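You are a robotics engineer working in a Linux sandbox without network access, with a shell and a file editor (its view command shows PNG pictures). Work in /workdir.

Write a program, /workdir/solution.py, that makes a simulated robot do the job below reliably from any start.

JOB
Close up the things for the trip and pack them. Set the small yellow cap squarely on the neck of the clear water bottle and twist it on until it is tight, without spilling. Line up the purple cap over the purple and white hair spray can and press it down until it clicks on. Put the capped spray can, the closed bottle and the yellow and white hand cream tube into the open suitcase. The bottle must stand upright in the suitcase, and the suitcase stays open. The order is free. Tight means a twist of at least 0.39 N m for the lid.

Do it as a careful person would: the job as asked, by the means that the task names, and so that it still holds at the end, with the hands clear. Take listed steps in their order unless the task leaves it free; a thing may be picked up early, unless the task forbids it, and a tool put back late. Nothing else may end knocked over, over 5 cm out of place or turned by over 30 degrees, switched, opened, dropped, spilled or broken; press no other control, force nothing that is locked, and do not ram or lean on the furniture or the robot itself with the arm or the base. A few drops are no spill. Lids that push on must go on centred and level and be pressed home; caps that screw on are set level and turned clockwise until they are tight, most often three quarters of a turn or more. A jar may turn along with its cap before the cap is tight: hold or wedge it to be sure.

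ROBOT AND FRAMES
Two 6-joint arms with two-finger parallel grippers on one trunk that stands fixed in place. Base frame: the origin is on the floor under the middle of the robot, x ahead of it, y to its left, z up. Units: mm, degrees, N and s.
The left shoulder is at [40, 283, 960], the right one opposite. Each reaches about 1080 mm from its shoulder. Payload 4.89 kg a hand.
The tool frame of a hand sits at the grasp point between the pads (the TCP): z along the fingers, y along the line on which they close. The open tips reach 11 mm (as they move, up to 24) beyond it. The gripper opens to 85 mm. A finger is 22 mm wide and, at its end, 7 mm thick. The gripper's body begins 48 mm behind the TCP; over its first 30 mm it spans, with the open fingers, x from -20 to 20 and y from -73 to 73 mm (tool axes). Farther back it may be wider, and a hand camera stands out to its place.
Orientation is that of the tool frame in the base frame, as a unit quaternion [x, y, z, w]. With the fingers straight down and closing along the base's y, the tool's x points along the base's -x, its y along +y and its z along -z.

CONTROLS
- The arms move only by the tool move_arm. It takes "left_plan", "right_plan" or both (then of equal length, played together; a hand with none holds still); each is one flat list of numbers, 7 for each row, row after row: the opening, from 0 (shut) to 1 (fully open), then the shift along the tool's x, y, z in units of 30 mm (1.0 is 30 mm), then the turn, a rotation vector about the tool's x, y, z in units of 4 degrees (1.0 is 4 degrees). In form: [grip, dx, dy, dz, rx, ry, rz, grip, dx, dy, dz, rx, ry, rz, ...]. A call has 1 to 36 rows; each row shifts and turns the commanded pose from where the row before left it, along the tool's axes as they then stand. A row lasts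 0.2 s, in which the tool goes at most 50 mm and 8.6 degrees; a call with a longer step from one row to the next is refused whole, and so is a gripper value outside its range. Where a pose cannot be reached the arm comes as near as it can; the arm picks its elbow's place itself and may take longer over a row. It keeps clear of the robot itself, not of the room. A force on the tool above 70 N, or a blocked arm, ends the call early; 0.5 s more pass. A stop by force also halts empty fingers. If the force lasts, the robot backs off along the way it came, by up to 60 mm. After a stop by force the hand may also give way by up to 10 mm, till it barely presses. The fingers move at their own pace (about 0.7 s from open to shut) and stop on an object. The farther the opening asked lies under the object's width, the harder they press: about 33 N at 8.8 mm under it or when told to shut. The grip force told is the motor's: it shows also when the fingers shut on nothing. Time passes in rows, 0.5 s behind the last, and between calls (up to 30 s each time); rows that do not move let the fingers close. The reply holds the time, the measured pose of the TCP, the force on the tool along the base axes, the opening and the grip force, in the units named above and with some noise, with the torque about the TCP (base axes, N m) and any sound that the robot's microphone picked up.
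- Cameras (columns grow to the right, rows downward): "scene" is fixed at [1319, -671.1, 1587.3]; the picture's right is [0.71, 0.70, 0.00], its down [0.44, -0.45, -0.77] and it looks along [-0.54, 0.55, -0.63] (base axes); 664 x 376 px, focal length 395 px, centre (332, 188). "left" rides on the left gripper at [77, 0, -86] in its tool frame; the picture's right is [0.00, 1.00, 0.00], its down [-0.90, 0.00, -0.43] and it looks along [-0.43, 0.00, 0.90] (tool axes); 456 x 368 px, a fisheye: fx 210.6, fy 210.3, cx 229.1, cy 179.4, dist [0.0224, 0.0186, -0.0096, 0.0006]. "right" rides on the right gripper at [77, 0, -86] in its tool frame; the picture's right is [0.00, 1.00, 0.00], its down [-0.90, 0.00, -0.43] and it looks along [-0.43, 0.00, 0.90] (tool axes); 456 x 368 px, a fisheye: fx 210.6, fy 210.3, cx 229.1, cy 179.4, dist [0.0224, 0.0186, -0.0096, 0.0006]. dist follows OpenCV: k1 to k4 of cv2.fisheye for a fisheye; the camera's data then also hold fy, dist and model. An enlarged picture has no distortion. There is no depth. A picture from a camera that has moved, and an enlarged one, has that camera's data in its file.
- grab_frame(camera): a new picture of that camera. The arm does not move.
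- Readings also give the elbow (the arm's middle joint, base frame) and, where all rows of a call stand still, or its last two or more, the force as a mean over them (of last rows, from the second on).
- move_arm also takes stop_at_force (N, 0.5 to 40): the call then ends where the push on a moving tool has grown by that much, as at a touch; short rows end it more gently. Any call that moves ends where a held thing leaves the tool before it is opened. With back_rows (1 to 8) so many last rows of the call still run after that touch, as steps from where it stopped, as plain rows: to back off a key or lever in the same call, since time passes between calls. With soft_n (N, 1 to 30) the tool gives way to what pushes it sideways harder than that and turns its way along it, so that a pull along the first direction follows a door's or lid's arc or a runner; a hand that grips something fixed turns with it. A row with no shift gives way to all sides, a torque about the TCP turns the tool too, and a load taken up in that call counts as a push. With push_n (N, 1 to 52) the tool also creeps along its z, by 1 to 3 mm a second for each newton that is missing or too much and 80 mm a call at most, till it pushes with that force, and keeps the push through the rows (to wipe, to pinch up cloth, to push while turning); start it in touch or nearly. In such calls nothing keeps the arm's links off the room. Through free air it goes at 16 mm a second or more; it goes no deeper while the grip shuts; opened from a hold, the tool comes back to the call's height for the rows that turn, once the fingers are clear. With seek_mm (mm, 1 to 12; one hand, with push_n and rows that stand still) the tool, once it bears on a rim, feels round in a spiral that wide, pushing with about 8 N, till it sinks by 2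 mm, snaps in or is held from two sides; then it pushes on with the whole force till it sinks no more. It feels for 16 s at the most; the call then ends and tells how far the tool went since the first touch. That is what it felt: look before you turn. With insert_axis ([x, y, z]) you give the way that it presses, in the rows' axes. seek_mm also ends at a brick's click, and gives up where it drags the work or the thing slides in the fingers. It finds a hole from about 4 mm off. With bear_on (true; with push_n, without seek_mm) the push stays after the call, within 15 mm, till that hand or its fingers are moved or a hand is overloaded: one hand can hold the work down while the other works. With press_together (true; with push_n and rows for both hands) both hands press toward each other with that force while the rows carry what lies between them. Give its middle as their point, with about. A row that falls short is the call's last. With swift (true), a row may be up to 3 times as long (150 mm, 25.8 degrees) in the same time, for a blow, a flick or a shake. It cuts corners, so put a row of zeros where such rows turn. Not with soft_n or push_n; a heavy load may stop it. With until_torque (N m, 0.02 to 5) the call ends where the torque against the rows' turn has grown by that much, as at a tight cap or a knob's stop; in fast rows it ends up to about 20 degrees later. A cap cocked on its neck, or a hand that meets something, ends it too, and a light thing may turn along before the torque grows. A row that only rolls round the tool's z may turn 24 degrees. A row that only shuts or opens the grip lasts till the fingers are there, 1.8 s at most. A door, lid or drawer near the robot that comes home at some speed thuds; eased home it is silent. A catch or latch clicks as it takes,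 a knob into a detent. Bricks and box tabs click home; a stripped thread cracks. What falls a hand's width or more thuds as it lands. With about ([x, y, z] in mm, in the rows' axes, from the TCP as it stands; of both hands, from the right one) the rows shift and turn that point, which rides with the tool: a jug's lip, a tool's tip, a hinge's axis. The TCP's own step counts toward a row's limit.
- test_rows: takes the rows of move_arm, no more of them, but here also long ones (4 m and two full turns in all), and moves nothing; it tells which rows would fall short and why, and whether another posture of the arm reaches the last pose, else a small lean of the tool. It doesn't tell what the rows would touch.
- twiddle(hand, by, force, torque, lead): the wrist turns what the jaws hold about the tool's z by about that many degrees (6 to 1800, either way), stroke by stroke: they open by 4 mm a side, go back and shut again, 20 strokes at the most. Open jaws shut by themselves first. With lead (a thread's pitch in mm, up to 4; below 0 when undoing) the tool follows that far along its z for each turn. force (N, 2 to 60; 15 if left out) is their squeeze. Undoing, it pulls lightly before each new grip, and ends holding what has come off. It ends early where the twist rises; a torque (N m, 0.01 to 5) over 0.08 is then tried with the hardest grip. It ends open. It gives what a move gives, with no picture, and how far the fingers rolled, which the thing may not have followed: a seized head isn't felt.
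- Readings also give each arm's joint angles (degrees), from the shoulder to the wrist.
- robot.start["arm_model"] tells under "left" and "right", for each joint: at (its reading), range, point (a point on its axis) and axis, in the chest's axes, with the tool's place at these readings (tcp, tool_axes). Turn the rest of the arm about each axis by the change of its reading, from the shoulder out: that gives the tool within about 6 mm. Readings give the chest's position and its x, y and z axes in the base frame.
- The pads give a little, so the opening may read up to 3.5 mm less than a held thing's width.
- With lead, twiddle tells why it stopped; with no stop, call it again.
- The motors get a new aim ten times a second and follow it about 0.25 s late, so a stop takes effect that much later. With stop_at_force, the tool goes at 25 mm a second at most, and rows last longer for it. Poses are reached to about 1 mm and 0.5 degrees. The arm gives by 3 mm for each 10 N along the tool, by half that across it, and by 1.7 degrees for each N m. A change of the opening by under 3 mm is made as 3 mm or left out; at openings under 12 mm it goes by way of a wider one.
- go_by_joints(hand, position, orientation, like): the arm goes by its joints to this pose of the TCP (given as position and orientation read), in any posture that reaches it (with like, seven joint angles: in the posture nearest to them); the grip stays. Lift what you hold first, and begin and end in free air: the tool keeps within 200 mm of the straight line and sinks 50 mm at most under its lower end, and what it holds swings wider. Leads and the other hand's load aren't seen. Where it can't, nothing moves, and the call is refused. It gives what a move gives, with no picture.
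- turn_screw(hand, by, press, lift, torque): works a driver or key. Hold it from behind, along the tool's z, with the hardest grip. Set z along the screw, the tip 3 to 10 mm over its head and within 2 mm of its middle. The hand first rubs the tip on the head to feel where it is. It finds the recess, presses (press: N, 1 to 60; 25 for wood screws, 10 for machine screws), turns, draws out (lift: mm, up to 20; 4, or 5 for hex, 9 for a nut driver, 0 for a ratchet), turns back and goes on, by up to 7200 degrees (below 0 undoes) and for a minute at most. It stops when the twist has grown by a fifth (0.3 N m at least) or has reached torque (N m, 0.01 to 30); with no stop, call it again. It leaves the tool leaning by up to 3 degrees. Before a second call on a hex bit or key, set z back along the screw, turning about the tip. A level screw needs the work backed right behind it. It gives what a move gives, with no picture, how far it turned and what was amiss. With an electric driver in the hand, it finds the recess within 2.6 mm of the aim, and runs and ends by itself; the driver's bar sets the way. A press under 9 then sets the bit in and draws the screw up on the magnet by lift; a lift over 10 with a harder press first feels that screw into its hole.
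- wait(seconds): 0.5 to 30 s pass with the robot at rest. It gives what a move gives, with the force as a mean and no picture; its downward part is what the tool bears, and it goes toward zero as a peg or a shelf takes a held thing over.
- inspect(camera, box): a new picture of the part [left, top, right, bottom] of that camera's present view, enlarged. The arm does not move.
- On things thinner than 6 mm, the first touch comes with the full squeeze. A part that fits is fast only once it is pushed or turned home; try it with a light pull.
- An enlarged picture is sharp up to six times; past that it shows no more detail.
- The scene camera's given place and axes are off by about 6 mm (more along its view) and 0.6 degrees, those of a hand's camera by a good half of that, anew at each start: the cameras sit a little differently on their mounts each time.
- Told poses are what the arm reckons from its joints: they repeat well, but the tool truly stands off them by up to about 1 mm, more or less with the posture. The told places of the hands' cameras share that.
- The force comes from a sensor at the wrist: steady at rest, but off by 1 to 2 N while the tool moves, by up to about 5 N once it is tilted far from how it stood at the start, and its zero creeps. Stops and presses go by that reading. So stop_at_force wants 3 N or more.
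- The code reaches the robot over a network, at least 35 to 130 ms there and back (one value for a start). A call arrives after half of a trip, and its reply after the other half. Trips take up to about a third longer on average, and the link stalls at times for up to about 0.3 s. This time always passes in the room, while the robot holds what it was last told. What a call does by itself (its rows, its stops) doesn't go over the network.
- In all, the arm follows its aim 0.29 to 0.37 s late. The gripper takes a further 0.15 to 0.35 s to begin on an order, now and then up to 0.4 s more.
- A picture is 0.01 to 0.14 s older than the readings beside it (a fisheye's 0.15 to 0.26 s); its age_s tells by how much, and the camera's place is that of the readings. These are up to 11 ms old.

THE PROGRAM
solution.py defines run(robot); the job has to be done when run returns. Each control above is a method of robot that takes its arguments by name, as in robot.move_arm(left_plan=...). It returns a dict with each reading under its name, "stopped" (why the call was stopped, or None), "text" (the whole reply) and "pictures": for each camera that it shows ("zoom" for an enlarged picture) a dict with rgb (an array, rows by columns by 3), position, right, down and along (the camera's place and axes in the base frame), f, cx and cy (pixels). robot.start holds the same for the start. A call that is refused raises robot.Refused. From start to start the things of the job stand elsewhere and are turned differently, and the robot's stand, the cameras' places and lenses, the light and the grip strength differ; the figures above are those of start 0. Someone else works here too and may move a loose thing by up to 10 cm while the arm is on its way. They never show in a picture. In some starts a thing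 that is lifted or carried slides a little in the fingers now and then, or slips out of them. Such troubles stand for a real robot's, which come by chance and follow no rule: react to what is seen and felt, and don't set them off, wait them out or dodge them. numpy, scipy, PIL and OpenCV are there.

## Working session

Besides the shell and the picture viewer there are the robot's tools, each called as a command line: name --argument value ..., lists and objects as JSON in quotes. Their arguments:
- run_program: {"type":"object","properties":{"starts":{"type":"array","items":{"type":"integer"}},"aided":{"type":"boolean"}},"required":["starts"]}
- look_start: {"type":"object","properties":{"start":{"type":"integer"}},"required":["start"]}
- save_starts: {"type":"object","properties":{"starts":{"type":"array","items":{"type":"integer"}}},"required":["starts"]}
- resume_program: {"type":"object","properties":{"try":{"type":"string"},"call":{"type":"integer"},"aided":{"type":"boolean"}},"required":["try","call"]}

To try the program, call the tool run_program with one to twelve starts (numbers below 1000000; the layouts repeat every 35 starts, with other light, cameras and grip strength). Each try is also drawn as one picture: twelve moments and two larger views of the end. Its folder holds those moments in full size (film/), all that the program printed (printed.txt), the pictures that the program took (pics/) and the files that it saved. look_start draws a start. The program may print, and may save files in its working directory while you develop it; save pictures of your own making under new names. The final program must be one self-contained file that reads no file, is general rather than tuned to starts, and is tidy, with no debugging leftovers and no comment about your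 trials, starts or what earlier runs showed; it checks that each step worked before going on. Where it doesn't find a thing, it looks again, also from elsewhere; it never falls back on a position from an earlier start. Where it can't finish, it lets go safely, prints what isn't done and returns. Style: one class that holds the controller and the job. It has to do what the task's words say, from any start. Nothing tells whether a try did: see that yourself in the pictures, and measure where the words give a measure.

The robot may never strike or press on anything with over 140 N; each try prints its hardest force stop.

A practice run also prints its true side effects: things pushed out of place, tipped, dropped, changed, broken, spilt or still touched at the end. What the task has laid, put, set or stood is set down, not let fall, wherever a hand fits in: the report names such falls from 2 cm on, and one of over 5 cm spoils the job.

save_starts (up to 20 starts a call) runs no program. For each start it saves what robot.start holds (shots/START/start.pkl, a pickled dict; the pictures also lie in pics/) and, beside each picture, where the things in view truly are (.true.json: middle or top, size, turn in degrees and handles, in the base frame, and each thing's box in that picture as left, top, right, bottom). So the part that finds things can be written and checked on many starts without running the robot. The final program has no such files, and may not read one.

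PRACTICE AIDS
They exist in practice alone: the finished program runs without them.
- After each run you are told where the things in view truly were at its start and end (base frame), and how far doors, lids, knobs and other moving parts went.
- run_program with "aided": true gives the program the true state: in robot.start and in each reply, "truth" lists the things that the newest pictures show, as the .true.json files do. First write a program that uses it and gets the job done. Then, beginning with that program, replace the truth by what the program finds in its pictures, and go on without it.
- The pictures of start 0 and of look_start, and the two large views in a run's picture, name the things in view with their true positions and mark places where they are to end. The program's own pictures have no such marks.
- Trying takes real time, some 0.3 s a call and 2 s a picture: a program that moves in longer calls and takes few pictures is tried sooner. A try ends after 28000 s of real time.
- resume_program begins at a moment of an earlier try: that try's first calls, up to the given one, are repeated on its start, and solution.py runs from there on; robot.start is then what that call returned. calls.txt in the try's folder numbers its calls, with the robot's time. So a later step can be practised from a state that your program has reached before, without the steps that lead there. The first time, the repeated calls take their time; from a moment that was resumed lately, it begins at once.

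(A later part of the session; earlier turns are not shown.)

```bash
cd /workdir && wc -l src/*.py && cat dev/build.sh
```

```text
  158 src/a_head.py
  361 src/b_motion.py
  496 src/c_vision.py
  520 src/d_skills.py
 1535 total
cd /workdir
case $1 in
aided) cat src/a_head.py src/b_motion.py src/c_vision.py src/d_skills.py dev/log.py dev/aided.py > solution.py;;
log) cat src/a_head.py src/b_motion.py src/c_vision.py src/d_skills.py dev/log.py dev/logrun.py > solution.py;;
final) cat src/a_head.py src/b_motion.py src/c_vision.py src/d_skills.py > solution.py;;
esac
python3 -m py_compile solution.py
```

```bash
cd /workdir && cat src/a_head.py src/b_motion.py
```

```text
"""Close the water bottle and the spray can, then pack them and the hand cream into the suitcase.

Lengths are in mm, angles in degrees, all in the base frame.  The jaws always close along a level
line, so a pose of a hand is five numbers: x, y, z, heading and tilt.  With tilt 0 the fingers point
straight down; a positive tilt swings their tips toward the heading.
"""
from collections import Counter
from functools import partial
from itertools import islice, product
from types import SimpleNamespace as Record

import cv2
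import numpy as np
from scipy.sparse.csgraph import dijkstra
from scipy.spatial.transform import Rotation

SIDE = {"left": -1, "right": 1}
UP = np.array([0.0, 0.0, 1.0])
TABLE = 780.0          # height of the table's top
STAND_FRONT = 200.0    # hands and wrists stay ahead of the robot's own stand
MAST_RADIUS = 25.0     # the mast in the middle of that stand
WRIST_SWING = (8, 146)  # range of the wrist's middle joint that keeps the hand off its own arm
MARGIN = 10.0          # least gap between an arm and anything it is not meant to touch
OPEN = 85.0            # widest opening of the jaws
BACK_OFF = 80.0        # length of the straight way in to a grasp, and out of it
SAG = 20.0             # room kept under a carried thing
MOVED = 25.0           # a thing found further than this from its place has been moved
FAINT, PLAIN = 0.14, 0.22  # scores from which a thing counts as seen, and as seen beyond doubt
TIGHT = 0.44           # least twist that is taken for tight (N m); the job asks for 0.39

# The suitcase in its own frame: x from the hasps to the hinge, y along the hinge, z above the table.
CASE = Record(inner=np.array([159.0, 244.0]), outer=np.array([165.0, 250.0]), floor=6.0, rim=125.0,
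              hinge=168.0, lid_length=333.0, lid_depth=42.0, lid_angle=102.0, strap=165.0)

COVERS = {"bottle": "lid", "can": "cap"}   # the small yellow cap is called the lid throughout
BERTHS = {"bottle": -150.0, "can": 0.0, "tube": 150.0}   # preferred place in it, left of its middle

# Each thing as a stack of cylinders (from, to, radius) along its axis, measured from its foot.
# They are sought in this order, the most telling first.
SHAPES = {
    "cap": [(0, 43, 24)],
    "tube": [(0, 70, 21), (70, 140, 27)],
    "bottle": [(0, 140, 32), (140, 165, 28), (165, 190, 21), (190, 217, 16)],
    "can": [(0, 123, 24), (123, 166, 24)],
    "lid": [(0, 13, 16)],
}
# What else stands about, as rounded rods: colours, the ends (along, up) and the radius.
FIXTURES = {
    "iron": [("teal", (-105, 30), (-40, 38), 28), ("teal", (-20, 36), (90, 36), 50),
             ("white", (-55, 132), (105, 132), 21), ("white", (-72, 70), (-60, 125), 20)],
    "wash bag": [("pink", (-62, 48), (62, 48), 50)],
    "mister": [("white", (0, 30), (0, 110), 30), ("yellow", (0, 170), (-20, 180), 18),
               ("white", (-30, 208), (30, 208), 16)],
}
LID_ON_THREAD = 206.5  # height of the lid's lower edge on the bottle where the thread begins
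NECK_TOP = 213.0
CAP_SEATED = 122.5     # height of the cap's lower edge on the can once it is home
BUTTON_TOP = 158.0

# Ways to take a thing: height of the pinch on its axis, how far the pinch lies beyond the TCP,
# its width there, and the tilts of the hand while the thing is upright.  The best come first.
GRASPS = {
    "lid": [(7.5, 17, 32, (0,)), (12, 17, 32, (25, -25))],
    "cap": [(30, 13, 48, (0,)), (30, 11, 48, (30, -30, 45))],
    "closed bottle": [(208, 9, 32, (50, 40, 60, -50, 25, 0))],
    "bottle": [(92, 5, 64, (62, 72, 55))],
    "closed can": [(108, 10, 48, (55, 62)), (143, 10, 48, (50, 40, 60, -50, 25, 0))],
    "can": [(98, 10, 48, (55, 65, -55))],
    "tube": [(104, 10, 57, (50, 40, 60, -50, 25, 0))],
}
LYING_GRASPS = {
    "lid": [(6.5, 15, 32, (45, -45))],
    "cap": [(22, 10, 48, (50, -50))],
    "bottle": [(92, 5, 64, (62, -62, 72))],
    "can": [(85, 8, 48, (60, -60, 70))],
    "tube": [(60, 12, 42, (62, -62, 70))],
}

# Colours as a hue with its tolerance and a range of saturation, in the plane of log R/G and log B/G.
COLOURS = {
    "yellow": (-82, 17, 0.42, 9), "purple": (66, 22, 0.33, 9), "violet": (62, 24, 0.24, 1.3),
    "plum": (55, 33, 0.17, 1.2), "mauve": (47, 26, 0.09, 0.3), "pink": (31, 13, 0.25, 0.6),
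    "green": (-145, 35, 0.2, 9), "teal": (163, 25, 0.17, 9), "brown": (-33, 17, 0.36, 1.2),
    "wood": (-58, 20, 0.13, 0.5), "white": (0, 360, -1, 0.13), "pale": (0, 360, -1, 0.17),
}
WOOD = (0.11, -0.18)   # the table's place in that plane; the cameras' colours are balanced by it
# What the things look like, part by part: colours, weight, the share of the part that must have
# these colours, and its cross-sections from the lowest up, each as (height, half width, half thickness).
# A part without weight serves only to tell the thing from others.
LABEL = (60, 31.4, 31.4), (115, 31.4, 31.4)
CAN_BODY = (3, 23.4, 23.4), (116, 23.4, 23.4)
CAP_BODY = (0, 24, 24), (38, 22.5, 22.5)
LOOKS = {
    "lid": [("yellow", 1, 0.3, (0, 16, 16), (10.5, 15.3, 15.3))],
    "cap": [("purple plum", 1, 0.4, *CAP_BODY), ("purple", 0, 0.4, *CAP_BODY)],
    "bottle": [("white green", 3, 0.5, *LABEL), ("yellow", 1, 0.1, (197.5, 16, 16), (202, 16, 16))],
    "closed bottle": [("white green", 2, 0.5, *LABEL), ("yellow", 2, 0.3, (197.5, 16, 16), (216, 15.5, 15.5))],
    "can": [("plum pale", 3, 0.5, *CAN_BODY), ("violet", 0, 0.08, *CAN_BODY),
            ("white", 1, 0.4, (141, 12, 12), (158, 10.2, 10.2))],
    "closed can": [("plum pale", 2, 0.5, *CAN_BODY), ("purple", 3, 0.4, (122, 24, 24), (163, 22.5, 22.5))],
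    "tube": [("yellow", 1, 0.35, (0, 19, 19), (24, 19.5, 19.5)),
             ("yellow white", 2, 0.5, (0, 19, 19), (24, 20, 20), (55, 22, 18), (90, 26, 11), (120, 29, 3), (139, 30, 1)),
             ("white", 1, 0.55, (65, 23, 16), (90, 26, 11), (120, 29, 3))],
    "top of bottle": [("yellow", 1, 0, (200.5, 16, 16), (202, 16, 16))],
    "top of can": [("white", 2, 0, (138, 16, 16), (139, 16, 16)),
                   ("white", 1, 0.1, (141, 10.2, 10.2), (158, 10.2, 10.2))],
}


def wrap(angle):
    return (angle + 180.0) % 360.0 - 180.0


def unit(vector):
    return vector / (np.linalg.norm(vector, axis=-1, keepdims=True) + 1e-9)


def level(heading):
    """Level unit vectors at these headings."""
    angle = np.radians(heading)
    return np.stack([np.cos(angle), np.sin(angle), np.zeros_like(angle)], -1)


def bearing(vector):
    return np.degrees(np.arctan2(vector[..., 1], vector[..., 0]))


def tool_axes(poses):
    """The tool's x, y and z axes at these poses."""
    ahead, tilt = level(poses[..., 3]), np.radians(poses[..., 4:5])
    return (-np.cos(tilt) * ahead - np.sin(tilt) * UP, level(poses[..., 3] + 90.0),
            np.sin(tilt) * ahead - np.cos(tilt) * UP)


def shifted(poses, offset):
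    moved = np.array(poses, float)
    moved[..., :3] += offset
    return moved


def backed_off(poses, distance=BACK_OFF):
    return shifted(poses, -distance * tool_axes(poses)[2])


def grid(*ranges):
    return np.stack(np.meshgrid(*ranges, indexing="ij"), -1).reshape(-1, len(ranges))


def ramp(values, width):
    """A soft step from 0 to 1 round zero."""
    return np.clip(0.5 + values / width, 0, 1)


def tip_reach(width):
    """How far the finger tips reach beyond the TCP at this opening."""
    return np.interp(width, [0, 32, 48, 60, 85], [23.5, 23.2, 21.0, 18.7, 10.5])


class Packer:
    """Controller and job.  A step that goes wrong raises RuntimeError; the job then looks again."""

    def __init__(self, robot):
        self.robot = robot
        self.reading = robot.start
        self.random = np.random.default_rng(0)
        self.links = {hand: self.measure_links(hand) for hand in SIDE}
        self.cameras = {hand: self.measure_camera(hand) for hand in SIDE}
        self.pose = {hand: self.measured_pose(hand) for hand in SIDE}
        self.opening = {hand: OPEN for hand in SIDE}
        self.load = {hand: None for hand in SIDE}
        self.things = {}
        self.case = None
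        self.rods = []
        self.bare_table = np.zeros((0, 3))
        self.covered = set()    # the bottle or the can, once its cap sits on it
        self.closed = set()     # and once that cap is tight or has clicked
        self.stowed = set()     # seen safe in the suitcase
        self.calibrated = set()
        self.alarms = []
        self.setbacks = 0
        self.margin = MARGIN
        self.berths = {}

    # ------------------------------------------------------------------ the arms and the room

    def measure_links(self, hand):
        model = self.robot.start["arm_model"][hand]
        points, axes = np.array(model["point"]), np.array(model["axis"])

        def apart(first, second):
            return np.linalg.norm(np.cross(points[second] - points[first], axes[second]))

        limits = np.delete(model["range"], 2, axis=0)
        limits[4] = WRIST_SWING
        return Record(base=points[0] + self.robot.start["chest position"], upper=apart(1, 3),
                      fore=apart(3, 4), wrist=apart(5, 6), offset=abs((points[5] - points[0]) @ axes[1]),
                      tool=abs((model["tcp"] - points[5]) @ axes[6]), limits=limits)

    def measured(self, hand):
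        return (np.array(self.reading[hand + "_position"], float),
                Rotation.from_quat(self.reading[hand + "_orientation"]))

    def measured_pose(self, hand):
        position, rotation = self.measured(hand)
        _, y, z = rotation.as_matrix().T
        heading = self.unwound(hand, position, bearing(y) - 90.0)
        return np.array([*position, heading, np.degrees(np.arctan2(z @ level(heading), -z[2]))])

    def facing(self, hand, positions):
        """Heading of the arm's own plane when its wrist is over these places."""
        links = self.links[hand]
        way = positions[..., :3] - links.base
        radius = np.maximum(np.hypot(way[..., 0], way[..., 1]), links.offset)
        return bearing(way) - SIDE[hand] * np.degrees(np.arcsin(links.offset / radius))

    def unwound(self, hand, positions, headings):
        """The same headings, written so that the wrist need not pass its stop between them."""
        facing = self.facing(hand, positions)
        return facing + wrap(headings - facing)

    def hand_balls(self, width):
        """Balls (x, y, z, radius) that fill the hand, in the tool frame; the first four are the pads."""
        half, tip = width / 2, tip_reach(width)
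        finger = [(half + 3, tip - 11, 11), (half + 6, tip - 30, 12), (half + 12, tip - 50, 16),
                  (0.8 * half + 20, tip - 72, 20), (0.8 * half + 18, tip - 92, 20), (20, -70, 22)]
        balls = [(0, side * y, z, radius) for y, z, radius in finger for side in (-1, 1)]
        balls += [(0, 0, z, 42) for z in (-112, -145, -178, -210, -242, -266)]
        return np.array(balls + [(80, 0, -95, 21), (55, 0, -112, 18), (-48, 0, -106, 23)], float)

    def posture(self, hand, poses, width):
        """Inverse kinematics: joint angles, room left to the limits, and balls that fill hand and arm."""
        links, side = self.links[hand], SIDE[hand]
        x, y, z = tool_axes(poses)
        wrist = poses[:, :3] - links.tool * z
        facing = self.facing(hand, wrist)
        ahead, inward = level(facing), side * level(facing + 90.0)
        stub = unit(np.cross(z, side * inward))
        way = wrist - links.wrist * stub - links.base
        out, high = (way * ahead).sum(-1), way[:, 2]
        reach = np.hypot(out, high)
        elbow = np.arccos(np.clip((reach ** 2 - links.upper ** 2 - links.fore ** 2)
                                  / (2 * links.upper * links.fore), -1, 1))
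        shoulder = np.arctan2(out, high) - np.arctan2(links.fore * np.sin(elbow),
                                                      links.upper + links.fore * np.cos(elbow))
        pitch = shoulder + elbow + np.arctan2(stub[:, 2], (stub * ahead).sum(-1))
        swing = np.arccos((z * inward).sum(-1))
        roll = side * np.arctan2((np.cross(x, stub) * z).sum(-1), -(stub * x).sum(-1))
        joints = np.column_stack([side * facing, np.degrees([shoulder, elbow, pitch, swing, roll]).T])
        room = np.minimum(joints - links.limits[:, 0], links.limits[:, 1] - joints).min(1) * 2
        room = np.minimum(room, links.upper + links.fore + 3 - reach)

        knee = links.base + links.upper * (np.sin(shoulder)[:, None] * ahead + np.cos(shoulder)[:, None] * UP)
        end = links.base + out[:, None] * ahead + high[:, None] * UP
        arm = [(end + links.offset * inward + k * stub, 46) for k in (-20, 20, 55)]
        arm += [(end + k * inward, 47) for k in (-20, 25, 75)]
        arm += [(knee + k * (end - knee), 46) for k in np.linspace(0.14, 0.86, 6)]
        arm += [(knee + k * inward, 62) for k in (0, 75, 150)]
        arm += [(links.base + k * (knee - links.base) + 138 * inward, 58) for k in np.linspace(0, 0.85, 6)]
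        balls = self.hand_balls(width)
        centres = np.concatenate([self.carried(poses, balls), np.stack([c for c, _ in arm], 1)], 1)
        return joints, room, centres, np.r_[balls[:, 3], [radius for _, radius in arm]]

    def carried(self, poses, points):
        """Where points of the tool frame are at these poses."""
        return poses[:, None, :3] + points[:, :3] @ np.stack(tool_axes(poses), 1)

    def case_axes(self):
        return np.array([level(self.case.yaw), level(self.case.yaw + 90.0), UP])

    def lid_axes(self):
        """Outward, along the hinge and up the suitcase's lid, in the suitcase's frame."""
        return Rotation.from_euler("y", CASE.lid_angle - 90.0, degrees=True).as_matrix().T

    def to_case(self, points):
        return (points - self.case.centre) @ self.case_axes().T

    def over_case(self, points, spare=0.0):
        return (np.abs(self.to_case(points)[..., :2]) < CASE.inner + spare).all(-1)

    def length(self, thing):
        return SHAPES[thing.name][-1][1]

    def radius(self, thing):
        return max(radius for _, _, radius in SHAPES[thing.name])

    def middle(self, thing):
        return thing.foot + thing.axis * self.length(thing) / 2

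    def upright(self, thing):
        return thing.axis[2] > 0.9

    def balls(self, name, foot, axis):
        """Balls (x, y, z, radius) that fill a thing."""
        return np.array([(*(foot + height * axis), 1.1 * radius) for low, high, radius in SHAPES[name]
                         for height in np.arange(low + min(radius, high - low) / 2, high, 0.8 * radius)])

    def gap_to_case(self, points):
        def box(local, centre, half):
            over = np.abs(local - centre) - half
            return np.linalg.norm(np.maximum(over, 0), axis=-1) + np.minimum(over.max(-1), 0)

        local = self.to_case(points)
        (deep, wide), rim = CASE.outer, CASE.rim / 2
        lid = np.array([CASE.lid_depth / 2, 0, CASE.lid_length / 2])
        mirrored = np.abs(local)
        return np.min([box(mirrored, (deep - 3, 0, rim), (4, wide, rim)),
                       box(mirrored, (0, wide - 3, rim), (deep, 4, rim)),
                       box(local, (-deep - 28, 160, 95), (30, 20, 14)),
                       box(local, (-deep - 28, -160, 95), (30, 20, 14)),
                       box(local, (-deep - 22, 0, 60), (24, 72, 14)),
                       box((local - (CASE.hinge, 0, CASE.rim)) @ self.lid_axes().T, lid, lid + (5, wide, 12))], 0)

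    def gap_to_thing(self, points, thing):
        way = points - thing.foot
        along = way @ thing.axis
        aside = np.linalg.norm(way - along[..., None] * thing.axis, axis=-1)
        return np.min([np.hypot(np.maximum(aside - radius, 0),
                                np.maximum(np.maximum(low - along, along - high), 0))
                       for low, high, radius in SHAPES[thing.name]], 0)

    def obstacles(self, *but):
        held = [load.name for load in self.load.values() if load]
        return [thing for name, thing in self.things.items() if name not in held and name not in but]

    def gap_to_room(self, points, *but):
        gaps = [self.gap_to_thing(points, thing) for thing in self.obstacles(*but)]
        for start, end, radius in self.rods:
            share = np.clip((points - start) @ (end - start) / np.sum((end - start) ** 2), 0, 1)
            gaps.append(np.linalg.norm(points - start - share[..., None] * (end - start), axis=-1) - radius)
        if self.case:
            gaps.append(self.gap_to_case(points))
        return np.min(gaps, 0) if gaps else np.full(points.shape[:-1], np.inf)

    def clearance(self, hand, poses, width, load=None, target=None, other=None):
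        """Least gap at each pose, to the room, the robot itself and the limits of the joints.

        The pads may touch the thing named by target; other is the other hand's (pose, opening).
        """
        poses = np.atleast_2d(poses)
        _, room, centres, radii = self.posture(hand, poses, width)
        in_hand = len(self.hand_balls(width))
        over_table = centres[..., 2] - TABLE - radii
        gaps = [room, over_table[:, 4:].min(1), over_table[:, :4].min(1) + 40,
                centres[:, :in_hand + 6, 0].min(1) - STAND_FRONT,
                (np.hypot(centres[..., 0], centres[..., 1]) - radii).min(1) - MAST_RADIUS]
        own = np.linalg.norm(centres[:, :in_hand, None] - centres[:, None, in_hand + 6:], axis=-1)
        gaps.append((own - radii[:in_hand, None] - radii[in_hand + 6:]).min((1, 2)))
        if target in self.things and not load:
            gaps.append((self.gap_to_thing(centres[:, 4:in_hand], self.things[target])
                         - radii[4:in_hand]).min(1) * 3 + MARGIN + 3)
        if load:
            centres = np.concatenate([centres, self.carried(poses, load.balls)], 1)
            radii = np.r_[radii, load.balls[:, 3]]
        gaps.append((self.gap_to_room(centres, target, load and load.name) - radii).min(1))
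        mate = self.mate(hand)
        pose, opening = other or (self.pose[mate], self.gape(mate))
        _, _, theirs, their_radii = self.posture(mate, pose[None], opening)
        squares = (centres ** 2).sum(-1)[..., None] + (theirs[0] ** 2).sum(-1) - 2 * centres @ theirs[0].T
        gaps.append((np.sqrt(np.maximum(squares, 0)) - radii[:, None] - their_radii).min((1, 2)) - MARGIN)
        return np.min(gaps, 0)

    def gape(self, hand):
        """How far the jaws stand apart."""
        return self.load[hand].grasp.width if self.load[hand] else self.opening[hand]

    def mate(self, hand):
        return "left" if hand == "right" else "right"

    # ------------------------------------------------------------------ moving

    def between(self, start, goal):
        change = goal - start
        count = 2 + int(max(np.linalg.norm(change[:3]) / 15, np.abs(change[3:]).max() / 6))
        return np.linspace(start, goal, count)

    def route(self, hand, start, goal, width, load=None, via=()):
        """Corner poses of a free way from start to goal, or None.  Empty hands keep high."""
        nodes = [start, goal, *via]
        for end in (start, goal):
            toward_base = unit((self.links[hand].base - end[:3]) * (1, 1, 0))
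            for rise in (40, 90, 140, 200, 270, 350):
                nodes += [shifted(end, rise * UP + back * toward_base) for back in (0, 70, 180)]
        for share in self.random.uniform(0, 1, 70):
            node = shifted(start + share * (goal - start), self.random.uniform((-220, -220, 0), (90, 220, 260)))
            node[3] += self.random.uniform(-30, 30)
            nodes.append(node)
        nodes = np.array(nodes)
        gaps = self.clearance(hand, nodes, width, load)
        if gaps[1] < 0:
            return None
        usable = np.r_[True, True, gaps[2:] >= self.margin - 2]
        nodes, gaps = nodes[usable], gaps[usable]

        change = nodes[:, None] - nodes
        across = np.hypot(change[..., 0], change[..., 1]) + 1.5 * np.abs(change[..., 3:]).sum(-1)
        low = np.clip((TABLE + 270 - np.minimum(nodes[:, None, 2], nodes[:, 2])) / 50, 0, 3)
        cost = np.hypot(across * (1 + (0 if load else low)), change[..., 2]) + 25
        tight = np.maximum(30 - gaps, 0)
        cost += 6.0 * (tight[:, None] + tight)
        checked, found = set(), None
        for _ in range(250):
            lengths, following = dijkstra(cost, indices=1, return_predecessors=True)
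            if not np.isfinite(lengths[0]):
                break
            path = [0]
            while path[-1] != 1:
                path.append(following[path[-1]])
            for a, b in zip(path, path[1:]):
                if (a, b) not in checked:
                    checked |= {(a, b), (b, a)}
                    poses = self.between(nodes[a], nodes[b])
                    along = self.clearance(hand, poses, width, load)
                    jump = np.abs(np.diff(self.posture(hand, poses, width)[0], axis=0)).max()
                    free = along.min() >= min(self.margin, gaps[a] - 2, gaps[b] - 2) and jump < 40
                    cost[a, b] = cost[b, a] = cost[a, b] + (3 * np.maximum(30 - along, 0).sum() if free else np.inf)
            length = cost[path[:-1], path[1:]].sum()
            if length < (found[0] if found else np.inf):
                found = length, nodes[path[1:]]
            if found and found[0] < 1.15 * lengths[0]:
                break
        return found[1] if found else None

    def send(self, hand, rows, **options):
        """Play rows of (shift in mm, turn in degrees); tells why the arm stopped early, if it did."""
        heard = ""
        for first in range(0, len(rows), 36):
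            plan = [float(value) for row in rows[first:first + 36]
                    for value in (self.opening[hand] / OPEN, *np.divide(row, (30, 30, 30, 4, 4, 4)))]
            self.reading = self.robot.move_arm(**{hand + "_plan": plan}, **options)
            heard += self.reading["text"]
            if self.reading["stopped"]:
                break
        for moved in (SIDE if self.reading["stopped"] else [hand]):
            self.pose[moved] = self.measured_pose(moved)
        return Record(stopped=self.reading["stopped"], text=heard)

    def rows_through(self, hand, poses):
        position, rotation = self.measured(hand)
        rows = []
        for pose in poses:
            following = Rotation.from_matrix(np.column_stack(tool_axes(pose)))
            rows.append([*rotation.inv().apply(pose[:3] - position),
                         *(rotation.inv() * following).as_rotvec(degrees=True)])
            position, rotation = pose[:3], following
        return rows

    def move(self, hand, corners, pace=None):
        """Go through these poses in straight lines, easing in and out of each; pace is in mm a row."""
        pace = pace or (26 if self.load[hand] else 44)
        poses, start = [], self.pose[hand]
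        for goal in np.atleast_2d(corners):
            change = goal - start
            rolling = abs(start[4]) + abs(goal[4]) < 1 and np.linalg.norm(change[:3]) < 2
            rows = max(np.linalg.norm(change[:3]) / pace, np.hypot(*change[3:]) / (18 if rolling else 7))
            easing = 4 if self.load[hand] else 2
            count = int(np.ceil(rows + min(easing - 1, rows)))
            steps = np.minimum(np.minimum(np.arange(count) + 1, count - np.arange(count)), easing)
            if rolling and abs(change[3]) > 8:
                start, change = np.r_[goal[:3], start[3], goal[4]], change * (0, 0, 0, 1, 0)
                poses.append(start)
            poses += list(start + np.cumsum(steps)[:, None] / steps.sum() * change)
            start = goal
        stopped = self.send(hand, self.rows_through(hand, poses)).stopped
        if stopped:
            raise RuntimeError(f"the {hand} arm stopped: {stopped}")
        if np.abs(self.pose[hand] - start).max() > 3.5:
            self.send(hand, self.rows_through(hand, np.linspace(self.pose[hand], start, 4)[1:]), stop_at_force=15)
        if np.abs(self.pose[hand] - start).max() > 4:
            raise RuntimeError(f"the {hand} arm fell short")
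        self.pose[hand] = np.array(start)

    def find_way(self, hand, goal, via=()):
        """Corner poses of a free way from where the hand is, or None."""
        ways = (self.route(hand, self.pose[hand], goal, self.gape(hand), self.load[hand], via) for _ in range(8))
        return next((way for way in ways if way is not None), None)

    def travel(self, hand, goal, via=()):
        way = self.find_way(hand, goal, via)
        if way is None:
            raise RuntimeError(f"no free way for the {hand} arm")
        self.move(hand, way)

    def settle(self, hand, goal):
        """Come to a pose within a fraction of a millimetre."""
        self.move(hand, goal, pace=15)
        for _ in range(3):
            if np.linalg.norm(self.measured(hand)[0] - goal[:3]) < 0.45:
                break
            self.move(hand, goal)

    def lower(self, hand, distance, force=4.0, pace=2.0):
        """Go straight down until something bears; tells whether something did."""
        count = int(np.ceil(distance / pace))
        step = self.measured(hand)[1].inv().apply(-UP * distance / count)
        result = self.send(hand, [[*step, 0, 0, 0]] * count, stop_at_force=force)
        if result.stopped and "as much as was asked" not in result.stopped:
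            raise RuntimeError(f"the {hand} arm stopped: {result.stopped}")
        return result

    def set_jaws(self, hand, width):
        """Ask for an opening; tells the opening reached."""
        pose = self.pose[hand]
        self.opening[hand] = float(np.clip(width, 0, OPEN))
        self.send(hand, [[0] * 6])
        self.pose[hand] = pose
        return self.reading[hand + "_gripper_width"]

    def rest_pose(self, hand):
        return np.array([490.0, -SIDE[hand] * 400.0, TABLE + 420, SIDE[hand] * 22.0, 28.0])

    def lookout(self, hand):
        return np.array([590.0, -SIDE[hand] * 170.0, TABLE + 550, 0.0, 22.0])

    def go_to(self, hand, goal):
        if np.abs(self.pose[hand] - goal).max() > 5:
            self.travel(hand, goal)

    def rest(self, hand):
        self.go_to(hand, self.rest_pose(hand))
```

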